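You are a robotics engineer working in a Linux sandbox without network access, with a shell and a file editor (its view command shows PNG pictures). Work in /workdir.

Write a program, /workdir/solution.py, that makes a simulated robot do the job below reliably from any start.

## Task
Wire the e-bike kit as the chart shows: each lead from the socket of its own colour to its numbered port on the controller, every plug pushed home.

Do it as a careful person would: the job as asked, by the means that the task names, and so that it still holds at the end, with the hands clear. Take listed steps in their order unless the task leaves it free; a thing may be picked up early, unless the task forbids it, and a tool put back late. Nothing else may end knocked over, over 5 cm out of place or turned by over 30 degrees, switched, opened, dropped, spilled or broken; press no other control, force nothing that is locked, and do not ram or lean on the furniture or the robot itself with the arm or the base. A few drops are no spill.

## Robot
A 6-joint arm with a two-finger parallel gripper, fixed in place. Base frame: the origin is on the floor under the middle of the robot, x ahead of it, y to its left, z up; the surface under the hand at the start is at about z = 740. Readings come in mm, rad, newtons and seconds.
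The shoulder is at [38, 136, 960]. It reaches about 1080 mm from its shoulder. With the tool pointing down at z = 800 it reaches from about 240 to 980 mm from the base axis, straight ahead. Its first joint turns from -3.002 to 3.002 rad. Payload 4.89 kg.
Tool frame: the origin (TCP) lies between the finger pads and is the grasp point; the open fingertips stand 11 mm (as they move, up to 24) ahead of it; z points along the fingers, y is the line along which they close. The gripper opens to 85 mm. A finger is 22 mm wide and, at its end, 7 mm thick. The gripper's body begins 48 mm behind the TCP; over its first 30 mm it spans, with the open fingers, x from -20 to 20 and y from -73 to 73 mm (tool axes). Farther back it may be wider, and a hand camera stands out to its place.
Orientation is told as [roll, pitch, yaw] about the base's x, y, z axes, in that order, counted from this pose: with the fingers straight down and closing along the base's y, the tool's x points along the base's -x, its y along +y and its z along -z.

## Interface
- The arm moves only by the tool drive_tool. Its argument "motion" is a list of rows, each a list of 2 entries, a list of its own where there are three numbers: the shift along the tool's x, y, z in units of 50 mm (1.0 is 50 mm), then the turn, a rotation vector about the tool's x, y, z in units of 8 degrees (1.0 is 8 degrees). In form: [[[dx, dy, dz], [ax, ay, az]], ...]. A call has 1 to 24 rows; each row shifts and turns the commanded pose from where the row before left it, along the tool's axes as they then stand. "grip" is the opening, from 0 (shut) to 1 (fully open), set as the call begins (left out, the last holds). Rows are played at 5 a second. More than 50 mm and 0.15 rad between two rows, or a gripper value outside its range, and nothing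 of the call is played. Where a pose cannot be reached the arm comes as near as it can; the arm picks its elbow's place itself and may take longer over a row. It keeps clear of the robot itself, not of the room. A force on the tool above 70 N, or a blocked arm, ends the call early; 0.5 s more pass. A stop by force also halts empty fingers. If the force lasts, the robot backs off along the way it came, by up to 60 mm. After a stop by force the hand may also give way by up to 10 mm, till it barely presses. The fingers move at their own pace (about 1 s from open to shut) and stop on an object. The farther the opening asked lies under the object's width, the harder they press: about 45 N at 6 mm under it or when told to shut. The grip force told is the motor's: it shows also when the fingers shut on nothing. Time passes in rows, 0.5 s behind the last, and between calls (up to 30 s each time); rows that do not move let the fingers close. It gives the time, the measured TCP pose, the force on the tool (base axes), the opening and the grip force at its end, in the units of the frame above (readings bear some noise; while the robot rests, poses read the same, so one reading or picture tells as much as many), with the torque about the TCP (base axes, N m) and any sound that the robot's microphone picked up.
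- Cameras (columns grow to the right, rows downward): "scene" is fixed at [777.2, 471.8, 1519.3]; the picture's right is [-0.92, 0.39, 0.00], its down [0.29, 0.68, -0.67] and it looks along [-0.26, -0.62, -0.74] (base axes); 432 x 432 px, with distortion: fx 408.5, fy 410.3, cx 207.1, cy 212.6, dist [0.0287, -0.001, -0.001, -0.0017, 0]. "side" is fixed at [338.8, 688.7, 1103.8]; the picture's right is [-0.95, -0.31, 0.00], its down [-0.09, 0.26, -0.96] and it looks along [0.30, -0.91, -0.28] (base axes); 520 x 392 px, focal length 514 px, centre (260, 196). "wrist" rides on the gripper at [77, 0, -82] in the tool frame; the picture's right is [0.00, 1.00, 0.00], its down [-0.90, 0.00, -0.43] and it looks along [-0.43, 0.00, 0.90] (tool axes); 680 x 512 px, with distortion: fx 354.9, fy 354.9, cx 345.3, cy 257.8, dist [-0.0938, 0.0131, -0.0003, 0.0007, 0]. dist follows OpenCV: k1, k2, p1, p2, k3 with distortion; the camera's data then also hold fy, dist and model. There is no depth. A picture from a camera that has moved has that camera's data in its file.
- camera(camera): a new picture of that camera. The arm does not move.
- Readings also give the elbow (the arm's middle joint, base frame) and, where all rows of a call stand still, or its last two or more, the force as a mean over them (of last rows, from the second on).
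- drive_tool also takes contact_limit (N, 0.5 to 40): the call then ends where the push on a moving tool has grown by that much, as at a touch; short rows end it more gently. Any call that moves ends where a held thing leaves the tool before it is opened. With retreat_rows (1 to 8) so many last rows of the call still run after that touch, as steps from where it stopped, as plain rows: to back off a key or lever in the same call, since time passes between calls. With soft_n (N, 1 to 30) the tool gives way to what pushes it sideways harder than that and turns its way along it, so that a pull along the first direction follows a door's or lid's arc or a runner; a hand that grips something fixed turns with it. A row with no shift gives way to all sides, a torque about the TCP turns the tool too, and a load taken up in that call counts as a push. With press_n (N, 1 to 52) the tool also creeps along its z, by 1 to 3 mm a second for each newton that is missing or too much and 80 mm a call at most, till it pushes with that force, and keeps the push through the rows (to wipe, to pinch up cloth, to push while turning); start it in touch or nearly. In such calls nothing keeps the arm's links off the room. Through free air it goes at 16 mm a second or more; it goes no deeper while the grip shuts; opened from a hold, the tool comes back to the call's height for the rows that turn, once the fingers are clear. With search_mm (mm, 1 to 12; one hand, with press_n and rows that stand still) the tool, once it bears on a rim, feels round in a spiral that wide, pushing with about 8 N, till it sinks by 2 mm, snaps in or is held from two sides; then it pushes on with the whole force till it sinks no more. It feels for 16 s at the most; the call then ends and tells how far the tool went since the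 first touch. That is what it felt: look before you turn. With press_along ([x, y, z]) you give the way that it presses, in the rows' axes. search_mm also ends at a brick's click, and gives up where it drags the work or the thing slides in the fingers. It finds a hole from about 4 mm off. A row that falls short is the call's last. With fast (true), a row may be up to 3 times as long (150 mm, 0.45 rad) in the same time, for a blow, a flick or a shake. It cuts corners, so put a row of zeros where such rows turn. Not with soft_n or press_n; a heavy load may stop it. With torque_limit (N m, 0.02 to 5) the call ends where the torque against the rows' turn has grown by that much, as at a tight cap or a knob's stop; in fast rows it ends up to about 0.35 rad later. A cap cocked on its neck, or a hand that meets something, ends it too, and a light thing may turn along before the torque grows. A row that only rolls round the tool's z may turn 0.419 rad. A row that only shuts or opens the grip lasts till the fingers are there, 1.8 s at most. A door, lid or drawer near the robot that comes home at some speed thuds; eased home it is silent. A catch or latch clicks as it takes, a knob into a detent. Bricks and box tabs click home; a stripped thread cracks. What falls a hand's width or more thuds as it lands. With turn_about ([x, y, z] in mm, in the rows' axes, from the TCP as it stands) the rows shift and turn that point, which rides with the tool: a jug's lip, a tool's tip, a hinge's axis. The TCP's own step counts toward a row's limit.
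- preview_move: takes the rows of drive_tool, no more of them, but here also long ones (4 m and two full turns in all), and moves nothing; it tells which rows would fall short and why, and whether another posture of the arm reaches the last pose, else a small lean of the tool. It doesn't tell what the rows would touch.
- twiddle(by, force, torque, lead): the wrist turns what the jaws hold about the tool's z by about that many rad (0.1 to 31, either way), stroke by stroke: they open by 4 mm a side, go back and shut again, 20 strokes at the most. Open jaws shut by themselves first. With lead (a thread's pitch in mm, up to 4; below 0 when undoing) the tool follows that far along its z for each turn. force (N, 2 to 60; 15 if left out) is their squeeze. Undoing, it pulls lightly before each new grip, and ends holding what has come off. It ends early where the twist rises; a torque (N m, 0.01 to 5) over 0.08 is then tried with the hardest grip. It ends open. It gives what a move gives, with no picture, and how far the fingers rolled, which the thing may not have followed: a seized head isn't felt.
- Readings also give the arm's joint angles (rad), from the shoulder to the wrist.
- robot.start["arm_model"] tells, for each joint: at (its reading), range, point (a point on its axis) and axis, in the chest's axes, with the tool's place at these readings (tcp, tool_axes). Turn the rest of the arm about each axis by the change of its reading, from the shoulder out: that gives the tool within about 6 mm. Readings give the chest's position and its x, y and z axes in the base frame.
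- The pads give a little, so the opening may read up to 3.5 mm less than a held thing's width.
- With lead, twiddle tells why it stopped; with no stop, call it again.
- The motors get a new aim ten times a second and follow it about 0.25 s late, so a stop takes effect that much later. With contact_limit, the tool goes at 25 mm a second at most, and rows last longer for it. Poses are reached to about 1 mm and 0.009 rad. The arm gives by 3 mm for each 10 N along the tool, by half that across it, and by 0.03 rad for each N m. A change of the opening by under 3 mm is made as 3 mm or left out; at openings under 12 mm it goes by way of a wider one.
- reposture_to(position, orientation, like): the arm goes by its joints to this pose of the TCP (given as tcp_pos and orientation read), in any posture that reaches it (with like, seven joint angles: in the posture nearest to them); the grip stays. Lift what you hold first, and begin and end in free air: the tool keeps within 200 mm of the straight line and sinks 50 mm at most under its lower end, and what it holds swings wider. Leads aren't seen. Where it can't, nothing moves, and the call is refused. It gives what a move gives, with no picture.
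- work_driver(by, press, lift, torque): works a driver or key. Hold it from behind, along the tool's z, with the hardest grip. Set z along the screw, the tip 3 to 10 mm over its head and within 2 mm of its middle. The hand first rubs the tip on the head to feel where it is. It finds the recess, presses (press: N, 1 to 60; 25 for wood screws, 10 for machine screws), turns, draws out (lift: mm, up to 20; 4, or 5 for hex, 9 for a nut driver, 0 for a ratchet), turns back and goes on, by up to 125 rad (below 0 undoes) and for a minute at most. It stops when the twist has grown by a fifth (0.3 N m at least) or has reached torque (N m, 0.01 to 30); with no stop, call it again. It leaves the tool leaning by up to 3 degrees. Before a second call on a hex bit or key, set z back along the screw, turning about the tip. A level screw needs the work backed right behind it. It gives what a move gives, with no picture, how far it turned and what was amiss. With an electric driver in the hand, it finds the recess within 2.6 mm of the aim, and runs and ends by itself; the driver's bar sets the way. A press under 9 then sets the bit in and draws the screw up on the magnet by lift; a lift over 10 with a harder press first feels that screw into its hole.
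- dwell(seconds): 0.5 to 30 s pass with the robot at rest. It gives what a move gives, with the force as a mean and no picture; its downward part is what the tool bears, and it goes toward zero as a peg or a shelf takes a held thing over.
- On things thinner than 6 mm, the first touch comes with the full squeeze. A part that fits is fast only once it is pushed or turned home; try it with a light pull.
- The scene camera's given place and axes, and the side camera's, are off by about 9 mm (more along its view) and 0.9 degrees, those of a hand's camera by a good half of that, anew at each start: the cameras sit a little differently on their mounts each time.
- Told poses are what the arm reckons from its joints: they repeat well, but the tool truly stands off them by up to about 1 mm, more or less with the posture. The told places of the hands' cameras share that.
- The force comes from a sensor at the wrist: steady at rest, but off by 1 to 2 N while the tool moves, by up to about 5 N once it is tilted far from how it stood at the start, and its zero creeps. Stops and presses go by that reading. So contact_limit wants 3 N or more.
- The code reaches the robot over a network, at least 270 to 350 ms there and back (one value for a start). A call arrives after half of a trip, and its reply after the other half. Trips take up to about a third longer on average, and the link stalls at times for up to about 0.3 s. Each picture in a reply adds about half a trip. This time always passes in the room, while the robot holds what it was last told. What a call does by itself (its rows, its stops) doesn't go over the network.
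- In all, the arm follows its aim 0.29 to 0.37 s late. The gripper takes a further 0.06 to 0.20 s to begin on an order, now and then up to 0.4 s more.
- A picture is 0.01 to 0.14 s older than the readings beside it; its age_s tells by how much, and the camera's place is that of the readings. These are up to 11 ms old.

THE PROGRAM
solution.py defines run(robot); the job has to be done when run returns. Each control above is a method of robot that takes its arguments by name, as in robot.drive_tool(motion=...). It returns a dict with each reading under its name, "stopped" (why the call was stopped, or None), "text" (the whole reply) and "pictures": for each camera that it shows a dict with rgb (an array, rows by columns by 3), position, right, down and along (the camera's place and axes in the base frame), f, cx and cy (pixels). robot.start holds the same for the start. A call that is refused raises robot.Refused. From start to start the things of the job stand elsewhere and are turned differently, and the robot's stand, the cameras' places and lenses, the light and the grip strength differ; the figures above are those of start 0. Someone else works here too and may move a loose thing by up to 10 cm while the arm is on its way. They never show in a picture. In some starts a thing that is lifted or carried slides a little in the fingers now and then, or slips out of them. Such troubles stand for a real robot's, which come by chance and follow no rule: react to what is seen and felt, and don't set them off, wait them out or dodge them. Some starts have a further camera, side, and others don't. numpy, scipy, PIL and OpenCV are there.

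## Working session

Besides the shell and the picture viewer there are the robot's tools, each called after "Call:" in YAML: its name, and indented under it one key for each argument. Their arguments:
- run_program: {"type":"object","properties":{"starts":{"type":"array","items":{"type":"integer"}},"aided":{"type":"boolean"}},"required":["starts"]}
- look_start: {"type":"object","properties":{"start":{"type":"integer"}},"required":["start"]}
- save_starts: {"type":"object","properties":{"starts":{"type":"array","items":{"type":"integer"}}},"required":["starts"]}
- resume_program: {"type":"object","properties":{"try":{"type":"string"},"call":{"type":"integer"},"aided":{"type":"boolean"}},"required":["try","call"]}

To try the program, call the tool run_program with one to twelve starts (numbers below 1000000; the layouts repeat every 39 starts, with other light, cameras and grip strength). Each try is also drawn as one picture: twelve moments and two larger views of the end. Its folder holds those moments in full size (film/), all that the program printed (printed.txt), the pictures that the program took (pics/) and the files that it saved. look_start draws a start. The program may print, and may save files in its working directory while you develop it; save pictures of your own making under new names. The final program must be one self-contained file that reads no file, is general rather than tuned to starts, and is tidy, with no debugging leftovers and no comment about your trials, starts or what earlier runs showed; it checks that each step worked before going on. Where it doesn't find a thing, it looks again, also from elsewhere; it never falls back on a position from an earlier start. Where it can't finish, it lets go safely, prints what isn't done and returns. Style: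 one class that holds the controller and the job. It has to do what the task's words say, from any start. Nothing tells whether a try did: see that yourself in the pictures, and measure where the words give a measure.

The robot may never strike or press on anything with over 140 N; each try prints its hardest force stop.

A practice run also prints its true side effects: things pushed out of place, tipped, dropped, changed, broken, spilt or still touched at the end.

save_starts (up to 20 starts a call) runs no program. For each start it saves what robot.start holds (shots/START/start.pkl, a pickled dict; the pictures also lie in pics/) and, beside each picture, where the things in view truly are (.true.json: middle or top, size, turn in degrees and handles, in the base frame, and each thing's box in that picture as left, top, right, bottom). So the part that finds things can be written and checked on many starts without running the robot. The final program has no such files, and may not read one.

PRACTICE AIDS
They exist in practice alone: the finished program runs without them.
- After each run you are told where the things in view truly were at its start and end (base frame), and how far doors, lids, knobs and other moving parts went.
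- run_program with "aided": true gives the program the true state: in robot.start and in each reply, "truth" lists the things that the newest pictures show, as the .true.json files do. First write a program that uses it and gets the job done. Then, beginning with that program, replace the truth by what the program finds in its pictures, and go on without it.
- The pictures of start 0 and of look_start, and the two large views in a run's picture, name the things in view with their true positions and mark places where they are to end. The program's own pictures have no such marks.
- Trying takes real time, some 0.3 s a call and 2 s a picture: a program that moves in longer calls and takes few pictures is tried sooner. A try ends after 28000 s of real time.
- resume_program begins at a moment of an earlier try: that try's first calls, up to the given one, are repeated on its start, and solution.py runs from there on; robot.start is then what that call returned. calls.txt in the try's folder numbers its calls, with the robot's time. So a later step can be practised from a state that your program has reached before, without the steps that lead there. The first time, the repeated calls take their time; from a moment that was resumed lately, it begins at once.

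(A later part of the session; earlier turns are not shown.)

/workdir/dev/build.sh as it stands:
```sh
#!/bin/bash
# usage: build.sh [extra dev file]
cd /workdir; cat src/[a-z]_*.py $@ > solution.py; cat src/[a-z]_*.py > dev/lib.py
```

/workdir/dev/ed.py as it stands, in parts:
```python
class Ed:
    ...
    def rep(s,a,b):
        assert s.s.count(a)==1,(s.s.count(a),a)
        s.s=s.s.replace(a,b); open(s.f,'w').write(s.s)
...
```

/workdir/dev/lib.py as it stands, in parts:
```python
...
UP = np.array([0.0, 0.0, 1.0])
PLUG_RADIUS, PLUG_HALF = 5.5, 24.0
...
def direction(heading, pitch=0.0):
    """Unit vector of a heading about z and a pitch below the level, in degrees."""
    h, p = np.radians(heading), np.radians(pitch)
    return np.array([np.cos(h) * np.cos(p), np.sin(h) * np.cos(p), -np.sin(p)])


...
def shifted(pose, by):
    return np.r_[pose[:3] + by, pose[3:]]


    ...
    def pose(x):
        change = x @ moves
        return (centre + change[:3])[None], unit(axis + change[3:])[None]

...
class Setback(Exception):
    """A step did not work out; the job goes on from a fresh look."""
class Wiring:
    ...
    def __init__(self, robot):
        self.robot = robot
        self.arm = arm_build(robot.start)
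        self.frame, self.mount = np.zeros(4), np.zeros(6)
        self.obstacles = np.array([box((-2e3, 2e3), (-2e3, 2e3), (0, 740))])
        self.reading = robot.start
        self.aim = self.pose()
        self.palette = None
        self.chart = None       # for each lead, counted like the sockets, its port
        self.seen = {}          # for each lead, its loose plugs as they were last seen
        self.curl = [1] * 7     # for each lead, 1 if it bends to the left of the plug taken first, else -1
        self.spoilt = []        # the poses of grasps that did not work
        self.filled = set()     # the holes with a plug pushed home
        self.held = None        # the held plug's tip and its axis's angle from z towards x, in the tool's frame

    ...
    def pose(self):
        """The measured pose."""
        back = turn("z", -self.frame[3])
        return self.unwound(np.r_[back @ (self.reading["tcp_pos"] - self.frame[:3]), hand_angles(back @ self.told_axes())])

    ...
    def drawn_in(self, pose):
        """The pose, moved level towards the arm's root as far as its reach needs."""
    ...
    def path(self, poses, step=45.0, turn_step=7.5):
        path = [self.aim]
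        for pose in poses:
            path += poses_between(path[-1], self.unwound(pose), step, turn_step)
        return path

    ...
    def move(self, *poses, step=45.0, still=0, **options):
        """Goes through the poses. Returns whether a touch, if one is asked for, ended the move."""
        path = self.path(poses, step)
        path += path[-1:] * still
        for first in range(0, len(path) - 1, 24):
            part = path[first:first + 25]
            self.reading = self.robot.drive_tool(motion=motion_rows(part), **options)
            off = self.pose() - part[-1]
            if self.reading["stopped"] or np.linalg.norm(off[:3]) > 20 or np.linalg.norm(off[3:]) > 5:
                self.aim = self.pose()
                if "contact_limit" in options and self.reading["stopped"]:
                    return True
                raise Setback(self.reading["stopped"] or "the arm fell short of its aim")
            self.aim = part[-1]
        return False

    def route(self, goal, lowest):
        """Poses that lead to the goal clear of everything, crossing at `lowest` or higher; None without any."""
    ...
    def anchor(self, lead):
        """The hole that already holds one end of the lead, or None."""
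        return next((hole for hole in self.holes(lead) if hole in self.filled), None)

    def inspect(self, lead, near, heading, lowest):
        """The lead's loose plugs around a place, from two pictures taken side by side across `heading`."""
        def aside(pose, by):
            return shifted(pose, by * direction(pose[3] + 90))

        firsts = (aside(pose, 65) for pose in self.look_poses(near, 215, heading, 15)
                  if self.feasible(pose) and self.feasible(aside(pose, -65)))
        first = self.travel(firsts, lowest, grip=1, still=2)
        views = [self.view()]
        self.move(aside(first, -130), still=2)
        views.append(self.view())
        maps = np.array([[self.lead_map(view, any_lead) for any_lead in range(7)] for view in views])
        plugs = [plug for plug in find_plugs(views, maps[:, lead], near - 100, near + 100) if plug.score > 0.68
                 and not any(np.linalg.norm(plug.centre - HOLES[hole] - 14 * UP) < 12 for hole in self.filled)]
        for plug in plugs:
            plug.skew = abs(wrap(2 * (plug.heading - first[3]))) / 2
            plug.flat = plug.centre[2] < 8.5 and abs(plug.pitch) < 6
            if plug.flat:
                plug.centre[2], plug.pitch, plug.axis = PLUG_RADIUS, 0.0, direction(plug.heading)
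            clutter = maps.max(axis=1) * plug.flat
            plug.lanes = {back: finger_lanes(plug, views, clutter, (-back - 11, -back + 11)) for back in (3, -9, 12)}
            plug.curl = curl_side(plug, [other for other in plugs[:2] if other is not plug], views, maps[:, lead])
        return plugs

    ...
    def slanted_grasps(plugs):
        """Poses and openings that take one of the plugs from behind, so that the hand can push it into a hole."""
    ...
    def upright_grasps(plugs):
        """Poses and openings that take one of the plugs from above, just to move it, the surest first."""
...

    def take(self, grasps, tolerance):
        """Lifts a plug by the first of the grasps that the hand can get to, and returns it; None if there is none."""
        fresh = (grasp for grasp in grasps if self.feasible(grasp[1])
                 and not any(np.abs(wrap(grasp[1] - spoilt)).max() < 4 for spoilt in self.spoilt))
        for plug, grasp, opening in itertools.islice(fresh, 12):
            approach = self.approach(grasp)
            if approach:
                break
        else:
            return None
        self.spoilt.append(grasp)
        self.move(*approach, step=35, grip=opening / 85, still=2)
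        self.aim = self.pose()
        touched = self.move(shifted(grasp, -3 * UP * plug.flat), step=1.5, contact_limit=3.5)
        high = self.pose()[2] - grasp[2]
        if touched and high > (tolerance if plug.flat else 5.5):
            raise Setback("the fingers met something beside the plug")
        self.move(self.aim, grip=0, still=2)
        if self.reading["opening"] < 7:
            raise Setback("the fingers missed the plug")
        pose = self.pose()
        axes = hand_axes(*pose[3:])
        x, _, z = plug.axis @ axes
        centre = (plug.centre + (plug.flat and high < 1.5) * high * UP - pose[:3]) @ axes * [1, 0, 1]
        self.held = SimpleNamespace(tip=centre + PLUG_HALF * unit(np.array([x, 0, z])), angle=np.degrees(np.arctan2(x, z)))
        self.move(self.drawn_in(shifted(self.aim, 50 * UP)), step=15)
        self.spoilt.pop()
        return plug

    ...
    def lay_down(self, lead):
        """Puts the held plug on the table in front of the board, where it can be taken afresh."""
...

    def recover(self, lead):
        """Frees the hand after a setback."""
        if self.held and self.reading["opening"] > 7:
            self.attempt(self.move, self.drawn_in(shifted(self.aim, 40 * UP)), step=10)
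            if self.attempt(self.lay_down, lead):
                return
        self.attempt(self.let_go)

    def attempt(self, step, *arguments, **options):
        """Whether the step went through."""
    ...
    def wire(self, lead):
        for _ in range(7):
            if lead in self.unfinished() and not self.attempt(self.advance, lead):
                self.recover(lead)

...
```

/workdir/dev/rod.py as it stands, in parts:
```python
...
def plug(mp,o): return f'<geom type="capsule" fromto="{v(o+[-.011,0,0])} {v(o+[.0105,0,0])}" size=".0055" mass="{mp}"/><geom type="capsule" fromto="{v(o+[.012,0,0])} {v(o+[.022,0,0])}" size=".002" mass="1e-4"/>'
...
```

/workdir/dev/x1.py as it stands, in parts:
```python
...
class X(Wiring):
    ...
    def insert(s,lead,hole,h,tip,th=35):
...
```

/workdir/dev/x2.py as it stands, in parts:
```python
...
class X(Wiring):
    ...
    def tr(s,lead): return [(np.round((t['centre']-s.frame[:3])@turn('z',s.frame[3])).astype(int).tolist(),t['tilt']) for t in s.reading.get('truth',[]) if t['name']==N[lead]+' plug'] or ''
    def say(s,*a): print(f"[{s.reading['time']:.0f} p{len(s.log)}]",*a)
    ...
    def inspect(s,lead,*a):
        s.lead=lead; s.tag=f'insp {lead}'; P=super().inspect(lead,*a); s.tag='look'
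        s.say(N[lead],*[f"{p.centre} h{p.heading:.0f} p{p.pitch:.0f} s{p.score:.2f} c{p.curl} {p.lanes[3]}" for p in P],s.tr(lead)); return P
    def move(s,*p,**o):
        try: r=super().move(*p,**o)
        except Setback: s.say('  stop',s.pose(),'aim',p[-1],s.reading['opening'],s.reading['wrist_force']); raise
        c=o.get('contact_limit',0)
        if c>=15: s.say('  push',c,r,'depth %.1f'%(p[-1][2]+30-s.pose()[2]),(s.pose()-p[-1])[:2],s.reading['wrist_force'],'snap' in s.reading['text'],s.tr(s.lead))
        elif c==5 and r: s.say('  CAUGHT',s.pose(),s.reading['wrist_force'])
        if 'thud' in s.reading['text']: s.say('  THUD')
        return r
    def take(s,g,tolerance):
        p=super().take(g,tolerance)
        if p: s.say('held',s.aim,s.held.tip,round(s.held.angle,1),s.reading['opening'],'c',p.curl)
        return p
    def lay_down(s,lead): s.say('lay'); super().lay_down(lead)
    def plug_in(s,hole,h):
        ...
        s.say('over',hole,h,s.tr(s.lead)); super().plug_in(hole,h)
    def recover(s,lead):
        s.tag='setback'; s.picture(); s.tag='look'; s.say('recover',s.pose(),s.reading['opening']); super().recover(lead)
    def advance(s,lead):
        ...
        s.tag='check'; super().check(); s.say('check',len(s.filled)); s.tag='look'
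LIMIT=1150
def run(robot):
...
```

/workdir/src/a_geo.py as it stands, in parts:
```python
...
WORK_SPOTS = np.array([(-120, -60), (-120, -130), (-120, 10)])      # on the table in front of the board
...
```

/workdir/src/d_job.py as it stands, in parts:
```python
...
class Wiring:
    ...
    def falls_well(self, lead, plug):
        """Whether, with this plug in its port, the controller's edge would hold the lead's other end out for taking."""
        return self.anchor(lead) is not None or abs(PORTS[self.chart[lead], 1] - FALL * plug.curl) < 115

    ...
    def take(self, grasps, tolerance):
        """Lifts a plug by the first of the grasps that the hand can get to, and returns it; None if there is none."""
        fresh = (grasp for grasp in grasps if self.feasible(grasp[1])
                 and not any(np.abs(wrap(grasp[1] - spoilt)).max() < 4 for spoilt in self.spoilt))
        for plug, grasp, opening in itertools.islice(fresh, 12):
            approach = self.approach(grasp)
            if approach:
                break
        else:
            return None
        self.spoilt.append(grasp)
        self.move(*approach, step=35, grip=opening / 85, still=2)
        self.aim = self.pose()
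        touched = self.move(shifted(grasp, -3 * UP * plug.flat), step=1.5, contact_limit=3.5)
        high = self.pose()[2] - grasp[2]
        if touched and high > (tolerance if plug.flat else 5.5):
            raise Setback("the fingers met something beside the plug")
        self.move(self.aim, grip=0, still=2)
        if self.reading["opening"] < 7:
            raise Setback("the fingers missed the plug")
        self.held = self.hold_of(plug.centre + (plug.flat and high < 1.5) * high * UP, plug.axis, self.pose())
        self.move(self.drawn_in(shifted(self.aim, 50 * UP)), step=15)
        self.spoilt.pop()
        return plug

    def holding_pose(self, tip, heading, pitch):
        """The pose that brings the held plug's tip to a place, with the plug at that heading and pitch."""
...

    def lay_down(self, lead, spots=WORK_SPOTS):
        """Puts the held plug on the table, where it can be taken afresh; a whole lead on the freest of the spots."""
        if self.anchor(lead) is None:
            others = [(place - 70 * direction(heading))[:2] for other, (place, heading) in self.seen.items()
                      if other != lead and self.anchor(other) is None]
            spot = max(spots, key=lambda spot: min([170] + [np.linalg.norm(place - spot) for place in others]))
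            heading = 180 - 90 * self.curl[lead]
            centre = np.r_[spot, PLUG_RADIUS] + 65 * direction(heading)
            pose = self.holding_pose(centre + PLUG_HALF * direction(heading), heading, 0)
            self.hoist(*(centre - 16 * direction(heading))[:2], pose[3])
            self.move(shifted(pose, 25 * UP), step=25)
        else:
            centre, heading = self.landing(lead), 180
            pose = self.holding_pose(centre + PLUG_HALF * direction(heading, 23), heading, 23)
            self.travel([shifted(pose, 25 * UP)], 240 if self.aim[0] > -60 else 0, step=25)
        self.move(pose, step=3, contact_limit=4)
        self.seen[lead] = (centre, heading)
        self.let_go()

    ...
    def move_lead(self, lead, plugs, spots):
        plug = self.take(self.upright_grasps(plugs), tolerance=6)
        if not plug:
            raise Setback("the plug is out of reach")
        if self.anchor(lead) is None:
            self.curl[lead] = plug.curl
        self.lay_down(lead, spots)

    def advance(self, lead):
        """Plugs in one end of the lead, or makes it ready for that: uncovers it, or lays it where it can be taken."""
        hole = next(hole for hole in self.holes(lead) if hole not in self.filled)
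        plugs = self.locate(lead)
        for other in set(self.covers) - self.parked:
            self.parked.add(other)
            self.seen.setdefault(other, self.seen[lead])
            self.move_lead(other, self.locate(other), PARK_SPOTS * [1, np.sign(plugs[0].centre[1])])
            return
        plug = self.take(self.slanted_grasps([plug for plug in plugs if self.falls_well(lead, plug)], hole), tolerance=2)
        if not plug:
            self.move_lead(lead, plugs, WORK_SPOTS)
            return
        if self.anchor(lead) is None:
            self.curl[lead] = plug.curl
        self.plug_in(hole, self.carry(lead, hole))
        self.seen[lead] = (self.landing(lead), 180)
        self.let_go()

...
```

```bash
cd /workdir && cat src/a_geo.py src/b_chart.py src/b_see.py
```

```text
import itertools
from types import SimpleNamespace

import cv2
import numpy as np
from scipy import ndimage
from scipy.optimize import least_squares, linear_sum_assignment
from scipy.spatial.transform import Rotation

# The kit, in mm. Its frame lies on the table under the middle port: x towards the sockets, z up.
PORTS = np.array([[0.0, 96.0 - 32.0 * i, 46.0] for i in range(7)])
SOCKETS = np.array([[105.0, 156.0 - 52.0 * i, 34.0] for i in range(7)])
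HOLES = np.vstack([PORTS, SOCKETS])
FITTINGS = np.array([
    [(-47, -190, 0), (283, 190, 12)],       # board
    [(-37, -123, 0), (29, 123, 46)],        # controller
    [(91, -170, 0), (119, 170, 34)],        # sockets
    [(155, -178, 0), (195, 75, 30)],        # rear light and sensors
    [(226, -192, 0), (266, 192, 84)],       # handlebar
    [(216, -14, 60), (276, 28, 112)],       # lamp
    [(214, 68, 60), (266, 138, 99)],        # display
    [(186, 155, 52), (230, 240, 74)],       # brake lever
    *[[(281 + 25 * i, -220, 0), (470, 220, 43 * (i + 1))] for i in range(6)]], float)   # leaning chart
UP = np.array([0.0, 0.0, 1.0])
PLUG_RADIUS, PLUG_HALF = 5.5, 24.0
SEAT = 10.0     # how deep a plug's tip sits when it is home
HANG = 335.0    # the hand's height at which a held lead hangs clear of the table
FALL = 75.0     # how far to the side of its port a lead's loose end comes down
WORK_SPOTS = np.array([(-120, -60), (-120, -130), (-120, 10)])      # on the table in front of the board
PARK_SPOTS = np.array([(-150, 360), (-40, 360), (70, 360)])         # beside it, on either side

# The hand, in mm in the tool's frame.
HAND_DOWN = np.diag([-1.0, 1.0, -1.0])
EYE = np.array([77.0, 0.0, -82.0])
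FINGER_END, FINGER_HALF = 23.5, 11.0
HAND_BALLS = np.array([(86, 12, -97, 20), (86, -12, -97, 20), (55, 0, -110, 16), (-35, 15, -97, 22), (-35, -15, -97, 22),
                       (0, 0, -115, 45), (0, 0, -170, 44), (0, 42, -62, 22), (0, -42, -62, 22), (0, 0, -70, 26),
                       (0, 35, -35, 18), (0, -35, -35, 18), (0, 13, -10, 12), (0, -13, -10, 12)], float)


# ---------------------------------------------------------------- geometry

def turn(axis, degrees):
    return Rotation.from_euler(axis, degrees, degrees=True).as_matrix()


def unit(v):
    return v / np.maximum(np.linalg.norm(v, axis=-1, keepdims=True), 1e-9)


def wrap(degrees):
    return (degrees + 180.0) % 360.0 - 180.0


def direction(heading, pitch=0.0):
    """Unit vector of a heading about z and a pitch below the level, in degrees."""
    h, p = np.radians(heading), np.radians(pitch)
    return np.array([np.cos(h) * np.cos(p), np.sin(h) * np.cos(p), -np.sin(p)])


def hand_axes(heading, tilt, roll=0.0):
    """Tool axes with the camera's side towards `heading` and the fingers swung that way by `tilt`."""
    return turn("ZYX", [heading + 180.0, tilt, roll]) @ HAND_DOWN


def hand_angles(axes):
    """The heading, tilt and roll of tool axes."""
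    return Rotation.from_matrix(axes @ HAND_DOWN).as_euler("ZYX", degrees=True) + [180, 0, 0]


def pose_with(point, at, heading, tilt, roll=0.0):
    """The pose (x, y, z, heading, tilt, roll) that brings a point of the tool's frame to `at`."""
    return np.r_[at - hand_axes(heading, tilt, roll) @ point, heading, tilt, roll]


def shifted(pose, by):
    return np.r_[pose[:3] + by, pose[3:]]


def box(x, y, z):
    return np.array([x, y, z], float).T


def corners(bounds):
    return np.array(list(itertools.product(*bounds.T)))


def placed(frame, points):
    """Points of a frame (x, y, z, yaw) in the axes that the frame is given in."""
    return np.asarray(points, float) @ turn("z", frame[3]).T + frame[:3]


def level_grid(low, high, z, step=1.0):
    x, y = np.meshgrid(np.arange(low[0], high[0], step), np.arange(low[1], high[1], step), indexing="ij")
    return np.stack([x, y, np.full_like(x, z)], axis=-1)


# ---------------------------------------------------------------- pictures

def make_view(picture, mount, frame=np.zeros(4)):
    """A picture with its camera, corrected by `mount` (shift, turn) and expressed in `frame`."""
    u, _, vt = np.linalg.svd(np.array([picture["right"], picture["down"], picture["along"]]).T)
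    axes, back = u @ vt, turn("z", -frame[3])
    return SimpleNamespace(
        picture=picture, rgb=picture["rgb"],
        eye=back @ (np.array(picture["position"]) + axes @ mount[:3] - frame[:3]),
        axes=back @ axes @ Rotation.from_rotvec(mount[3:]).as_matrix(),
        focal=np.array([picture["f"], picture.get("fy", picture["f"])]),
        centre=np.array([picture["cx"], picture["cy"]]),
        dist=np.array(picture.get("dist", np.zeros(5)), float))


def project(view, points):
    q = (points - view.eye) @ view.axes
    depth = np.maximum(q[..., 2], 1.0)
    x, y = np.clip(q[..., 0] / depth, -3, 3), np.clip(q[..., 1] / depth, -3, 3)
    k1, k2, p1, p2, k3 = view.dist
    r2 = np.minimum(x * x + y * y, 2.5)
    gain = 1 + r2 * (k1 + r2 * (k2 + r2 * k3))
    u = x * gain + 2 * p1 * x * y + p2 * (r2 + 2 * x * x)
    v = y * gain + 2 * p2 * x * y + p1 * (r2 + 2 * y * y)
    return np.stack([u, v], axis=-1) * view.focal + view.centre


def sample(view, image, points):
    """The image's values where a 2-D array of points shows in the view; zero outside of it."""
    return cv2.remap(np.asarray(image, np.float32), project(view, points).astype(np.float32), None, cv2.INTER_LINEAR)


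def peaks(score, floor, size):
    cells = np.argwhere((score == ndimage.maximum_filter(score, size)) & (score > floor))
    return cells[np.argsort(-score[tuple(cells.T)])]


# ---------------------------------------------------------------- the board

def dark_spots(view, grid, dark, light):
    """How much darker than all around it a ring of radii `dark` is, at each point of a 1 mm grid."""
    level = np.log(sample(view, view.rgb.max(axis=2), grid) + 8.0)
    x, y = np.mgrid[-15:16, -15:16]
    radius, sector = np.hypot(x, y), (np.degrees(np.arctan2(y, x)) % 360) // 60

    def mean(mask):
        return cv2.filter2D(level, -1, (mask / mask.sum()).astype(np.float32))

    around = [mean((radius >= light[0]) & (radius <= light[1]) & (sector == k)) for k in range(6)]
    return np.clip(np.min(around, axis=0) - mean((radius >= dark[0]) & (radius <= dark[1])), 0, 0.6)


def find_board(view, low, high, table_z, yaws):
    """The frame (x, y, z, yaw) at which the pattern of holes fits the picture best, or None."""
    ports = dark_spots(view, level_grid(low, high, table_z + PORTS[0, 2]), (4.5, 8), (10.5, 13))
    sockets = dark_spots(view, level_grid(low, high, table_z + SOCKETS[0, 2]), (0, 2.5), (6, 10))
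    seeds = peaks(ports, 0.25, 15)[:150]
    maps = np.array([ndimage.maximum_filter(m, 5) + 0.2 * m for m in (ports, sockets)])
    best, best_score = None, 3.5
    for yaw, port in itertools.product(yaws, PORTS if len(seeds) else []):
        offsets = (HOLES - port) @ turn("z", yaw).T
        cells = np.clip(np.round(seeds[:, None] + offsets[:, :2]).astype(int), 0, np.array(ports.shape) - 1)
        scores = maps[np.arange(14) // 7, cells[..., 0], cells[..., 1]].sum(axis=1)
        if scores.max() > best_score:
            best_score = scores.max()
            best = np.r_[low + seeds[scores.argmax()] + offsets[3, :2], table_z, yaw]
    return best


def centre_hole(view, hole, is_port):
    """The middle of the round mark near `hole`, on that hole's level, or None if it doesn't show whole."""
    radius = 9.0 if is_port else 3.4
    angles = np.linspace(0, 2 * np.pi, 36, endpoint=False)
    spokes = np.stack([np.cos(angles), np.sin(angles), 0 * angles], axis=1)
    level = np.log(view.rgb.max(axis=2) + 20.0)
    hole = np.array(hole, float)
    for reach in (3.3, 2.5, 1.8):
        radii = np.arange(radius - reach, radius + reach, 0.05)
        profile = sample(view, level, hole + spokes[:, None] * radii[:, None])
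        slope = ndimage.gaussian_filter1d(profile, 10, axis=1, order=1, mode="nearest")
        edge = radii[slope.argmax(axis=1)]
        design, weight = np.c_[spokes[:, :2], np.ones(36)], np.ones(36)
        for _ in range(6):
            circle = np.linalg.lstsq(design * weight[:, None], edge * weight, rcond=None)[0]
            miss = np.abs(design @ circle - edge)
            weight = 1 / np.hypot(1, miss / 0.3)
        hole[:2] += circle[:2]
    whole = (miss < 0.4).mean() > 0.75 and abs(circle[2] - radius) < 0.8 and np.hypot(*circle[:2]) < 0.4
    return hole if whole and np.median(slope.max(axis=1)) > 0.004 else None


def shows_empty(view, hole):
    return dark_spots(view, level_grid(hole - 8, hole + 9, hole[2]), (0, 2), (4, 5))[7:10, 7:10].max() > 0.36


def calibrate(sightings, frame):
    """The hand camera's mounting error and the board's frame from (picture, hole numbers, pixels) sightings."""
    def misses(x):
        pixels = [(project(make_view(picture, x[:6], x[6:]), HOLES[ids]) - seen).ravel()
                  for picture, ids, seen in sightings]
        return np.concatenate(pixels + [x[:3] / 12.0, x[3:6] / 0.02])

    fit = least_squares(misses, np.r_[np.zeros(6), frame], loss="soft_l1", f_scale=0.6, x_scale="jac")
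    return fit.x[:6], fit.x[6:], np.sqrt(np.mean(fit.fun ** 2))


# ---------------------------------------------------------------- the chart

def glyphs(view, grid):
    """The dark marks of a numeral's size on a 0.5 mm grid, each as its place and its normalised shape."""
    grey = sample(view, view.rgb.max(axis=2), grid)
    ink = 1 - (grey + 1) / (cv2.morphologyEx(grey, cv2.MORPH_CLOSE, np.ones((21, 21), np.uint8)) + 1)
    found = []
    for rows, columns in ndimage.find_objects(ndimage.label(ink > 0.35)[0]):
        patch = ink[rows, columns]
        if 22 < patch.shape[0] < 48 and 8 < patch.shape[1] < 36:
            shape = cv2.GaussianBlur(cv2.resize(patch, (16, 24), interpolation=cv2.INTER_AREA), (0, 0), 0.8).ravel()
            found.append((grid[rows, columns].mean(axis=(0, 1)), unit(shape - shape.mean())))
    return found


def port_labels(views):
    """The shape of the numeral beside each port, or None if one of them shows in no view."""
    marks = [mark for view in views for mark in glyphs(view, level_grid((-36, -118), (-10, 118), PORTS[0, 2], 0.5))]
    shapes = [[shape for place, shape in marks if abs(place[1] - port[1]) < 6] for port in PORTS]
    return np.array([unit(np.median(same, axis=0)) for same in shapes]) if all(shapes) else None


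def read_chart(view, labels, palette):
    """For each socket the port that the chart gives to its colour, or None if the chart isn't clear."""
    sheet = level_grid((50, -220), (300, -90), 0, 0.5) @ turn("y", -60).T + [291, 0, 0]
    marks = glyphs(view, sheet)
    if len(marks) < 7:
        return None
    match = labels @ np.array([shape for _, shape in marks]).T
    ports, chosen = linear_sum_assignment(-match)
    places = np.array([marks[i][0] for i in chosen])
    if match[ports, chosen].min() < 0.7 or np.ptp(places[:, 1]) > 12:
        return None
    drawn = sample(view, view.rgb, places[:, None] + [[0, y, 0] for y in range(30, 41)])
    unlike = np.linalg.norm(palette.tints[:, None] - unit(np.median(drawn, axis=1)), axis=2)
    sockets, ports = linear_sum_assignment(unlike)
    return ports if unlike[sockets, ports].max() < 0.2 else None


# ---------------------------------------------------------------- colours

def ramp(values, low, high):
    return np.clip((values - low) / (high - low), 0, 1)


def hue_and_saturation(rgb):
    rgb = np.asarray(rgb, np.float32)
    return cv2.cvtColor(rgb, cv2.COLOR_RGB2HSV)[..., 0], np.ptp(rgb, axis=-1) / (rgb.max(axis=-1) + 6)


def greenness(rgb):
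    return np.log((rgb[..., 1] + 12) / (rgb[..., 0] + 12))


def typical_colour(views, points):
    """The median colour of the points in all views, leaving out overexposed ones where that is possible."""
    colours = np.concatenate([sample(view, view.rgb, points).reshape(-1, 3) for view in views])
    colours = colours[colours.max(axis=1) > 40]
    sound = colours[colours.max(axis=1) < 248]
    return np.median(200 * unit(sound if len(sound) > 5 else colours), axis=0)


def read_palette(views):
    """The colours of the sockets and the table, from views in the kit's frame. The palest socket serves as white."""
    ring = np.array([[9 * direction(heading) for heading in range(0, 360, 30)]])
    tints = np.array([typical_colour(views, socket + ring) for socket in SOCKETS])
    pale = int(np.argmin(np.ptp(tints, axis=1)))
    white = tints[pale] / tints[pale].max()
    hue, saturation = hue_and_saturation(tints[None] / white)
    table = greenness(typical_colour(views, level_grid((-200, -110), (-70, 110), 0, 5)) / white)
    return SimpleNamespace(pale=pale, white=white, tints=unit(tints), hue=hue[0], saturation=saturation[0], table=table)


def colour_map(view, palette, lead):
    """For each pixel, from 0 to 1, how much it looks like the lead of that socket's colour."""
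    rgb = cv2.GaussianBlur((view.rgb / palette.white).astype(np.float32), (0, 0), 0.6)
    hue, saturation = hue_and_saturation(rgb)
    if lead == palette.pale:
        level = np.log(rgb[..., 0] + 12)
        relief = cv2.morphologyEx(level, cv2.MORPH_TOPHAT, cv2.getStructuringElement(cv2.MORPH_ELLIPSE, (55, 55)))
        likeness = ramp(relief, 0.25, 0.55) * ramp(palette.table - greenness(rgb), 0.035, 0.08) * ramp(saturation, 0.36, 0.26)
    else:
        rivals = wrap(np.delete(palette.hue, [lead, palette.pale]) - palette.hue[lead])
        below, above = max(rivals[rivals < 0].max(initial=-60), -60) / 2, min(rivals[rivals > 0].min(initial=60), 60) / 2
        off = wrap(hue - palette.hue[lead])
        likeness = (off > below) * (off < above) * ramp(saturation / palette.saturation[lead], 0.45, 0.72)
    return cv2.GaussianBlur(likeness.astype(np.float32), (0, 0), 0.7)


# ---------------------------------------------------------------- plugs

# Half of a plug's outline, from its middle: along (towards the pin), across, whether on the front face, weight.
OUTLINE = np.array([(u, 5.75, 0, 1.0) for u in np.linspace(-10.5, 13.0, 7)]
                   + [(-16, 4.2, 0, 1.3), (-19, 3.7, 0, 1.3), (-22, 3.3, 0, 1.3), (-26.5, 2.1, 0, 1.3)]
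                   + [(15.3, t, 1, 2.0) for t in (1.5, 3.0, 3.8)])
OUTLINE = np.vstack([OUTLINE, OUTLINE * [1, -1, 1, 1]])


def outline_values(view, likeness, centres, axes, offsets):
    """The colour map along the outlines of plugs, `offsets` mm outside of them: (plugs, offsets, outline)."""
    along, across, front, _ = OUTLINE.T
    ray = unit(centres - view.eye)
    side = unit(np.cross(axes, ray))
    offsets = np.array(offsets)[:, None]
    bulge = np.abs((axes * ray).sum(axis=1))[:, None, None] * np.sqrt(np.maximum(25 - across ** 2, 0))
    points = (centres[:, None, None] + along[:, None] * axes[:, None, None]
              + (across + (1 - front) * np.sign(across) * offsets)[..., None] * side[:, None, None]
              + (front * (bulge + offsets))[..., None] * np.cross(ray, side)[:, None, None])
    return ndimage.map_coordinates(likeness, np.moveaxis(project(view, points)[..., ::-1], -1, 0), order=1)


def outline_scores(views, maps, centres, axes, margin):
    """How well plugs fit each view, up to 1: (plugs, views)."""
    values = np.stack([outline_values(v, m, centres, axes, [-margin, margin]) for v, m in zip(views, maps)], axis=1)
    return np.average(values[:, :, 0] - values[:, :, 1], axis=-1, weights=OUTLINE[:, 3])


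def fit_plug(views, maps, centre, axis, flat):
    """The plug near a guess whose outline fits best. A `flat` one keeps its height and stays level."""
    offsets = np.array([-1.4, -0.7, 0.0, 0.7, 1.4])
    wanted = np.array([1.0, 0.85, 0.5, 0.15, 0.0])[:, None]
    side = unit(np.cross(axis + [1e-6, 0, 0], UP))
    moves = np.array([[1, 0, 0, 0, 0, 0], [0, 1, 0, 0, 0, 0], [0, 0, 0, *side / 15],
                      [0, 0, 1, 0, 0, 0], [0, 0, 0, *np.cross(side, axis) / 15]])[:3 if flat else 5]

    def pose(x):
        change = x @ moves
        return (centre + change[:3])[None], unit(axis + change[3:])[None]

    def misses(x):
        return np.concatenate([(outline_values(v, m, *pose(x), offsets) - wanted).ravel() for v, m in zip(views, maps)]
                              + [0.02 * x])

    def slopes(x):
        return np.array([(misses(x + step) - misses(x - step)) / 0.5 for step in 0.25 * np.eye(len(x))]).T

    centres, axes = pose(least_squares(misses, np.zeros(len(moves)), slopes, loss="soft_l1", f_scale=0.4,
                                       max_nfev=25, xtol=1e-3).x)
    x, y, z = axes[0]
    return SimpleNamespace(centre=centres[0], axis=axes[0], flat=flat, heading=np.degrees(np.arctan2(y, x)),
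                           pitch=-np.degrees(np.arcsin(z)), score=outline_scores(views, maps, centres, axes, 1.8).mean())


def find_plugs(views, maps, low, high, leeway=0):
    """The plugs within a box that show in all views, the clearest first.

    One view finds only those that lie flat. With more, plugs on the table count as flat within `leeway` degrees.
    """
    flat = len(views) == 1
    heights = [PLUG_RADIUS] if flat else np.arange(max(low[2], PLUG_RADIUS), high[2], 2.5)
    cells = np.concatenate([level_grid(low, high, z, 2.5).reshape(-1, 3) for z in heights])
    for view, likeness in zip(views, maps):
        solid = cv2.morphologyEx((likeness > 0.4).astype(np.uint8), cv2.MORPH_CLOSE, np.ones((3, 3), np.uint8))
        depth = ndimage.map_coordinates(cv2.distanceTransform(solid, cv2.DIST_L2, 5), project(view, cells).T[::-1], order=1)
        cells = cells[depth * ((cells - view.eye) @ view.axes[:, 2]) / view.focal[0] > 3.8]
    ways = np.array([direction(heading, pitch) for pitch in ([0] if flat else range(-40, 81, 20))
                     for heading in np.linspace(0, 360, int(30 * np.cos(np.radians(pitch))), endpoint=False)])
    cells = cells[::len(cells) * len(ways) // 60000 + 1]
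    scores = np.array([outline_scores(views, maps, cells, np.tile(way, (len(cells), 1)), 2.2).mean(axis=1) for way in ways])
    plugs = []
    for _ in range(6):
        if scores.max(initial=0) < 0.4:
            break
        way, cell = np.unravel_index(scores.argmax(), scores.shape)
        plug = fit_plug(views, maps, cells[cell], ways[way], flat)
        if not flat and plug.centre[2] < 8 + leeway / 5 and abs(plug.pitch) < leeway:
            ray = np.mean([view.eye for view in views], axis=0) - plug.centre
            plug = fit_plug(views, maps, plug.centre + ray / ray[2] * (PLUG_RADIUS - plug.centre[2]), direction(plug.heading), True)
        plugs.append(plug)
        scores[np.outer(ways @ ways[way] > 0, np.linalg.norm(cells - cells[cell], axis=1) < 10)] = 0
    plugs = sorted((plug for plug in plugs if plug.score > 0.55), key=lambda plug: -plug.score)
    kept = []
    for plug in plugs:
        if not any(overlap(view, plug, better) for better in kept for view in views):
            kept.append(plug)
    return kept


def overlap(view, plug, other):
    """Whether two plugs would cover each other in the view."""
    apart = view.eye + unit(plug.centre - view.eye) * np.linalg.norm(other.centre - view.eye) - other.centre
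    return abs(apart @ unit(np.cross(other.axis, other.centre - view.eye))) < 8 and np.linalg.norm(apart) < 26


def finger_lanes(plug, views, clutter, along):
    """How far out the nearest free place for a finger begins, left and right of a stretch of the plug."""
    out = np.arange(8.0, 45.0)
    left = direction(plug.heading + 90)
    lanes = []
    for side in (left, -left):
        points = (plug.centre + np.arange(*along)[:, None] * plug.axis + out[:, None, None] * side) * [1, 1, 0] + 3 * UP
        taken = np.min([sample(view, image, points) for view, image in zip(views, clutter)], axis=0)
        blocked = np.convolve((taken > 0.5).sum(axis=1), np.ones(8), "valid") > 3
        lanes.append(np.inf if blocked.all() else out[blocked.argmin()])
    return np.array(lanes)


def curl_side(plug, partners, views, maps):
    """1 if the rest of the lead lies to the plug's left, else -1."""
    if partners:
        return 1 if (partners[0].centre - plug.centre) @ direction(plug.heading + 90) > 0 else -1
    grid = level_grid((-150, -110), (30, 110), 3 - plug.centre[2])
    points = placed(np.r_[plug.centre, plug.heading], grid)
    cover = np.max([sample(view, image, points) for view, image in zip(views, maps)], axis=0)
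    return 1 if (cover * grid[..., 1]).sum() > 0 else -1


def crossings(views, maps, lead, near):
    """For each lead, over how many square mm it hides the given one. `maps` has each view's colour maps."""
    grid = level_grid(near - 190, near + 190, 3)
    plans = np.max([[sample(view, image, grid) for image in images] for view, images in zip(views, maps)], axis=0)
    solid, gaps = plans > 0.55, np.zeros(grid.shape[:2], bool)
    for reach, heading in itertools.product((5, 8, 12), range(0, 180, 12)):
        step = np.round(reach * direction(heading)[:2]).astype(int)
        gaps |= np.roll(solid[lead], step, (0, 1)) & np.roll(solid[lead], -step, (0, 1))
    return (solid & gaps & (plans[lead] < 0.3)).sum(axis=(1, 2))


def blank_out(view, image, shape):
    """Clears the image where the convex hull of the points shows."""
    points = np.linspace(shape[:, None], shape[None], 9).reshape(-1, 3)
    points = points[unit(points - view.eye) @ view.axes[:, 2] > 0.45]
    if len(points):
        cv2.fillConvexPoly(image, cv2.convexHull(project(view, points).round().astype(np.int32)), 0)
```

```bash
cd /workdir && cat dev/fake.py dev/t_path.py dev/ed.py dev/show.py dev/pr.sh
```

```text
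import sys; sys.path.insert(0,'dev')
from lib import *
import pickle,json
np.set_printoptions(precision=0,suppress=True,linewidth=200)
F=pickle.load(open('dev/frames.pkl','rb'))
class Fake(Wiring):
    def __init__(s,n):
        super().__init__(SimpleNamespace(start=pickle.load(open(f'shots/{n}/start.pkl','rb')),Refused=KeyError)); s.adopt(F[n]); s.chart=[2,0,4,1,6,3,5]; s.reset()
    def reset(s): s.worst=np.array([999.]*4)
    def stats(s,p):
        q=s.posture(p); return np.array([s.gap(p),q.spare,q.out,s.arm.roll-abs(q.roll)])
    def playable(s,poses): return all(s.stats(p)[1:].min()>0 for p in s.path(poses))
    def move(s,*poses,**o):
        for p in s.path(poses,10): s.worst=np.minimum(s.worst,s.stats(p)); s.aim=p
from fake import *
for n in (0,16,38,13,30,5):
    w=Fake(n); print(n,w.frame)
    for lead in range(7):
        o=[]
        for curl in (1,-1):
            w.curl[lead]=curl; w.filled-=set(w.holes(lead))
            w.held=SimpleNamespace(tip=np.array([9,0,42.5]),angle=35); w.aim=np.array([-130,0,73,180-90*curl,55,0.])
            for hole in w.holes(lead):
                w.reset(); h=w.carry(lead,hole); o+=[h,w.worst]; w.filled.add(hole); w.aim=np.r_[w.landing(lead)+[10,0,68],180,35,0]
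        print(' ',lead,*o)
class Ed:
    def __init__(s,f): s.f='/workdir/src/'+f+'.py' if '/' not in f else f; s.s=open(s.f).read()
    def rep(s,a,b):
        assert s.s.count(a)==1,(s.s.count(a),a)
        s.s=s.s.replace(a,b); open(s.f,'w').write(s.s)
    def between(s,a,b,new):
        i=s.s.index(a); j=s.s.index(b,i) if b else len(s.s)
        s.s=s.s[:i]+new+s.s[j:]; open(s.f,'w').write(s.s)
# show.py 'runs/009*' tagprefix|i,j,k cols scale
import sys,glob,pickle,cv2,numpy as np,re
L=[];c=int(sys.argv[3]);sc=float(sys.argv[4])
for f in sorted(glob.glob(sys.argv[1]+'/log.pkl')):
    for i,e in enumerate(pickle.load(open(f,'rb'))):
        if (str(i) in sys.argv[2].split(',')) if sys.argv[2][0].isdigit() else re.match(sys.argv[2],e['tag']):
            z=cv2.resize(e['pic']['rgb'][...,::-1],None,fx=sc,fy=sc,interpolation=cv2.INTER_AREA if sc<1 else cv2.INTER_CUBIC)
            cv2.putText(z,f"{f[9:-8]} {i} {e['tag']}",(4,14),0,.5,(0,255,255),1); L.append(z)
while len(L)%c: L.append(L[0]*0)
cv2.imwrite('dev/m.png',np.vstack([np.hstack(L[i:i+c]) for i in range(0,len(L),c)]))
#!/bin/bash
for f in "$@"; do echo == $f; cut -c1-260 $f/printed.txt | sed 's/array//g; s/  */ /g; s/\[ /[/g'; done
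```

```bash
cd /workdir && python3 - <<'E'
import sys; sys.path.insert(0,'dev')
from ed import Ed
e=Ed('d_job')
e.rep('''            plug.flat = plug.centre[2] < 8.5 and abs(plug.pitch) < 6
            if plug.flat:
                plug.centre[2], plug.pitch, plug.axis = PLUG_RADIUS, 0.0, direction(plug.heading)
''','')
e.rep("# the held plug's tip and its axis's angle from z towards x, in the tool's frame","# the held plug's lead, and in the tool's frame its tip and angle from z towards x")
e.rep("def take(self, grasps, tolerance):","def take(self, lead, grasps, tolerance):")
e.rep('''plug.axis, self.pose())
        self.move(self.drawn_in(shifted(self.aim, 50 * UP)), step=15)
''','''plug.axis, self.pose())
        self.held.lead = lead
        if self.anchor(lead) is None:
            self.curl[lead] = plug.curl
        self.move(self.drawn_in(shifted(self.aim, 50 * UP)), step=15)
''')
e.rep('''    def lay_down(self, lead, spots=WORK_SPOTS):
        """Puts the held plug on the table, where it can be taken afresh; a whole lead on the freest of the spots."""
''','''    def lay_down(self, spots):
        """Puts the held plug on the table, where it can be taken afresh; a whole lead on the freest of the spots."""
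        lead = self.held.lead
''')
e.rep('''        plug = self.take(self.upright_grasps(plugs), tolerance=6)
        if not plug:
            raise Setback("the plug is out of reach")
        if self.anchor(lead) is None:
            self.curl[lead] = plug.curl
        self.lay_down(lead, spots)
''','''        if not self.take(lead, self.upright_grasps(plugs), tolerance=6):
            raise Setback("the plug is out of reach")
        self.lay_down(spots)
''')
e.rep('''        plug = self.take(self.slanted_grasps([plug for plug in plugs if self.falls_well(lead, plug)], hole), tolerance=2)
        if not plug:
            self.move_lead(lead, plugs, WORK_SPOTS)
            return
        if self.anchor(lead) is None:
            self.curl[lead] = plug.curl
''','''        suitable = [plug for plug in plugs if self.falls_well(lead, plug)]
        if not self.take(lead, self.slanted_grasps(suitable, hole), tolerance=2):
            self.move_lead(lead, plugs, WORK_SPOTS)
            return
''')
e.rep("def recover(self, lead):","def recover(self):")
e.rep("self.attempt(self.lay_down, lead)","self.attempt(self.lay_down, WORK_SPOTS)")
e.rep("self.recover(lead)","self.recover()")
e.rep('''"""Lifts a plug by the first of the grasps that the hand can get to, and returns it; None if there is none."""''','''"""Lifts a plug by the first of the grasps that the hand can get to. Returns whether there was one."""''')
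e.rep('''        else:
            return None
        self.spoilt.append(grasp)''','''        else:
            return False
        self.spoilt.append(grasp)''')
e.rep('''        self.spoilt.pop()
        return plug''','''        self.spoilt.pop()
        return True''')
x=Ed('/workdir/dev/x2.py')
x.rep("if c>=15:","if c>=7:")
x.rep('''    def take(s,g,tolerance):
        p=super().take(g,tolerance)
        if p: s.say('held',s.aim,s.held.tip,round(s.held.angle,1),s.reading['opening'],'c',p.curl)''','''    def take(s,lead,g,tolerance):
        p=super().take(lead,g,tolerance)
        if p: s.say('held',s.aim,s.held.tip,round(s.held.angle,1),s.reading['opening'],'c',s.curl[lead])''')
x.rep("def lay_down(s,lead): s.say('lay'); super().lay_down(lead)","def lay_down(s,spots): s.say('lay',spots[0]); super().lay_down(spots)")
x.rep("def recover(s,lead):","def recover(s):")
x.rep("super().recover(lead)","super().recover()")
x.rep("for p in P],s.tr(lead))","for p in P],s.covers or '',s.tr(lead))")
x.rep("LIMIT=1150","LIMIT=1300")
E
dev/build.sh dev/x2.py && python3 -m pyflakes dev/lib.py; python3 dev/t_path.py 2>&1 | tail -30
```

```text
  1 170 [ 43. 371. 229.  66.] 260 [ 42. 216. 429.  73.] 190 [ 30. 376. 206.  55.] 260 [ 44. 216. 458.  73.]
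  2 170 [ 30. 371. 203.  86.] 260 [ 44. 234. 436.  67.] 190 [ 43. 379. 201.  40.] 260 [ 42. 234. 431.  67.]
  3 170 [ 12. 371. 220.  71.] 260 [ 42. 225. 428.  62.] 190 [ 12. 379. 202.  51.] 260 [ 44. 225. 449.  62.]
  4 170 [ 30. 370. 208.  96.] 260 [ 44. 232. 451.  57.] 190 [ 43. 379. 216.  34.] 260 [ 42. 232. 428.  57.]
  5 170 [ 12. 371. 205.  81.] 260 [ 42. 233. 431.  53.] 190 [ 12. 379. 199.  43.] 260 [ 42. 233. 435.  53.]
  6 170 [ 12. 371. 204.  91.] 260 [ 45. 214. 443.  49.] 190 [ 12. 379. 207.  37.] 260 [ 42. 214. 428.  49.]
13 [ 742 -140  740    0]
  0 170 [ 44. 226. 389.  95.] 260 [ 44.  74. 622.  70.] 190 [ 44. 253. 395.  44.] 260 [ 44.  74. 601.  70.]
  1 170 [ 43. 226. 383.  88.] 260 [ 42.  78. 609.  66.] 190 [ 30. 253. 383.  49.] 260 [ 44.  78. 601.  66.]
  2 170 [ 30. 226. 401. 103.] 260 [ 44.  64. 629.  62.] 190 [ 43. 225. 412.  39.] 260 [ 42.  64. 606.  62.]
  3 170 [ 12. 226. 385.  91.] 260 [ 42.  76. 615.  58.] 190 [ 12. 253. 388.  46.] 260 [ 44.  76. 600.  58.]
  4 170 [ 30. 213. 419. 110.] 260 [ 44.  50. 638.  55.] 190 [ 43. 190. 426.  35.] 260 [ 42.  50. 617.  55.]
  5 170 [ 12. 226. 394.  99.] 260 [ 42.  29. 631.  52.] 190 [ 12. 240. 404.  41.] 260 [ 42.  29. 603.  52.]
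  6 170 [ 12. 225. 409. 106.] 260 [ 45.  17. 645.  49.] 190 [ 12. 208. 418.  37.] 260 [ 42.  17. 611.  49.]
30 [736 -48 740  -2]
  0 170 [ 44. 252. 379.  82.] 260 [ 44.  80. 598.  80.] 190 [ 44. 262. 375.  53.] 260 [ 44.  80. 601.  80.]
  1 170 [ 43. 252. 388.  74.] 260 [ 42.  74. 596.  75.] 190 [ 30. 262. 377.  60.] 260 [ 44.  74. 612.  75.]
  2 170 [ 30. 252. 378.  89.] 260 [ 44.  82. 607.  71.] 190 [ 43. 262. 380.  48.] 260 [ 42.  82. 596.  71.]
  3 170 [ 12. 252. 383.  78.] 260 [ 42.  78. 596.  66.] 190 [ 12. 262. 375.  57.] 260 [ 44.  78. 606.  66.]
  4 170 [ 30. 252. 386.  97.] 260 [ 44.  77. 621.  62.] 190 [ 43. 254. 394.  43.] 260 [ 42.  77. 597.  62.]
  5 170 [ 12. 252. 378.  85.] 260 [ 42.  82. 602.  59.] 190 [ 12. 262. 377.  50.] 260 [ 42.  82. 598.  59.]
  6 170 [ 12. 252. 381.  93.] 260 [ 45.  63. 613.  55.] 190 [ 12. 262. 386.  45.] 260 [ 42.  63. 596.  55.]
5 [ 628 -236  740    0]
  0 170 [ 44. 273. 295. 111.] 260 [ 44. 163. 513.  57.] 190 [ 44. 298. 303.  30.] 260 [ 44. 163. 496.  57.]
  1 170 [ 43. 273. 276. 102.] 260 [ 42. 176. 513.  53.] 190 [ 30. 320. 289.  34.] 260 [ 44. 176. 486.  53.]
  2 170 [ 30. 273. 321. 119.] 260 [ 44. 145. 526.  50.] 190 [ 43. 257. 326.  26.] 260 [ 42. 145. 512.  50.]
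  3 170 [ 12. 273. 285. 107.] 260 [ 42. 125. 522.  46.] 190 [ 12. 318. 295.  32.] 260 [ 44. 125. 490.  46.]
  4 170 [ 30. 239. 354. 126.] 260 [ 44.  95. 550.  43.] 190 [ 43. 213. 330.  23.] 260 [ 42.  95. 535.  43.]
  5 170 [ 12. 273. 308. 115.] 260 [ 42.  63. 543.  41.] 190 [ 12. 278. 313.  28.] 260 [ 42.  63. 503.  41.]
  6 170 [ 12. 257. 337. 122.] 260 [ 45.  29. 563.  38.] 190 [ 12. 235. 330.  25.] 260 [ 42.  29. 523.  38.]
python3.13: No module named pyflakes
```

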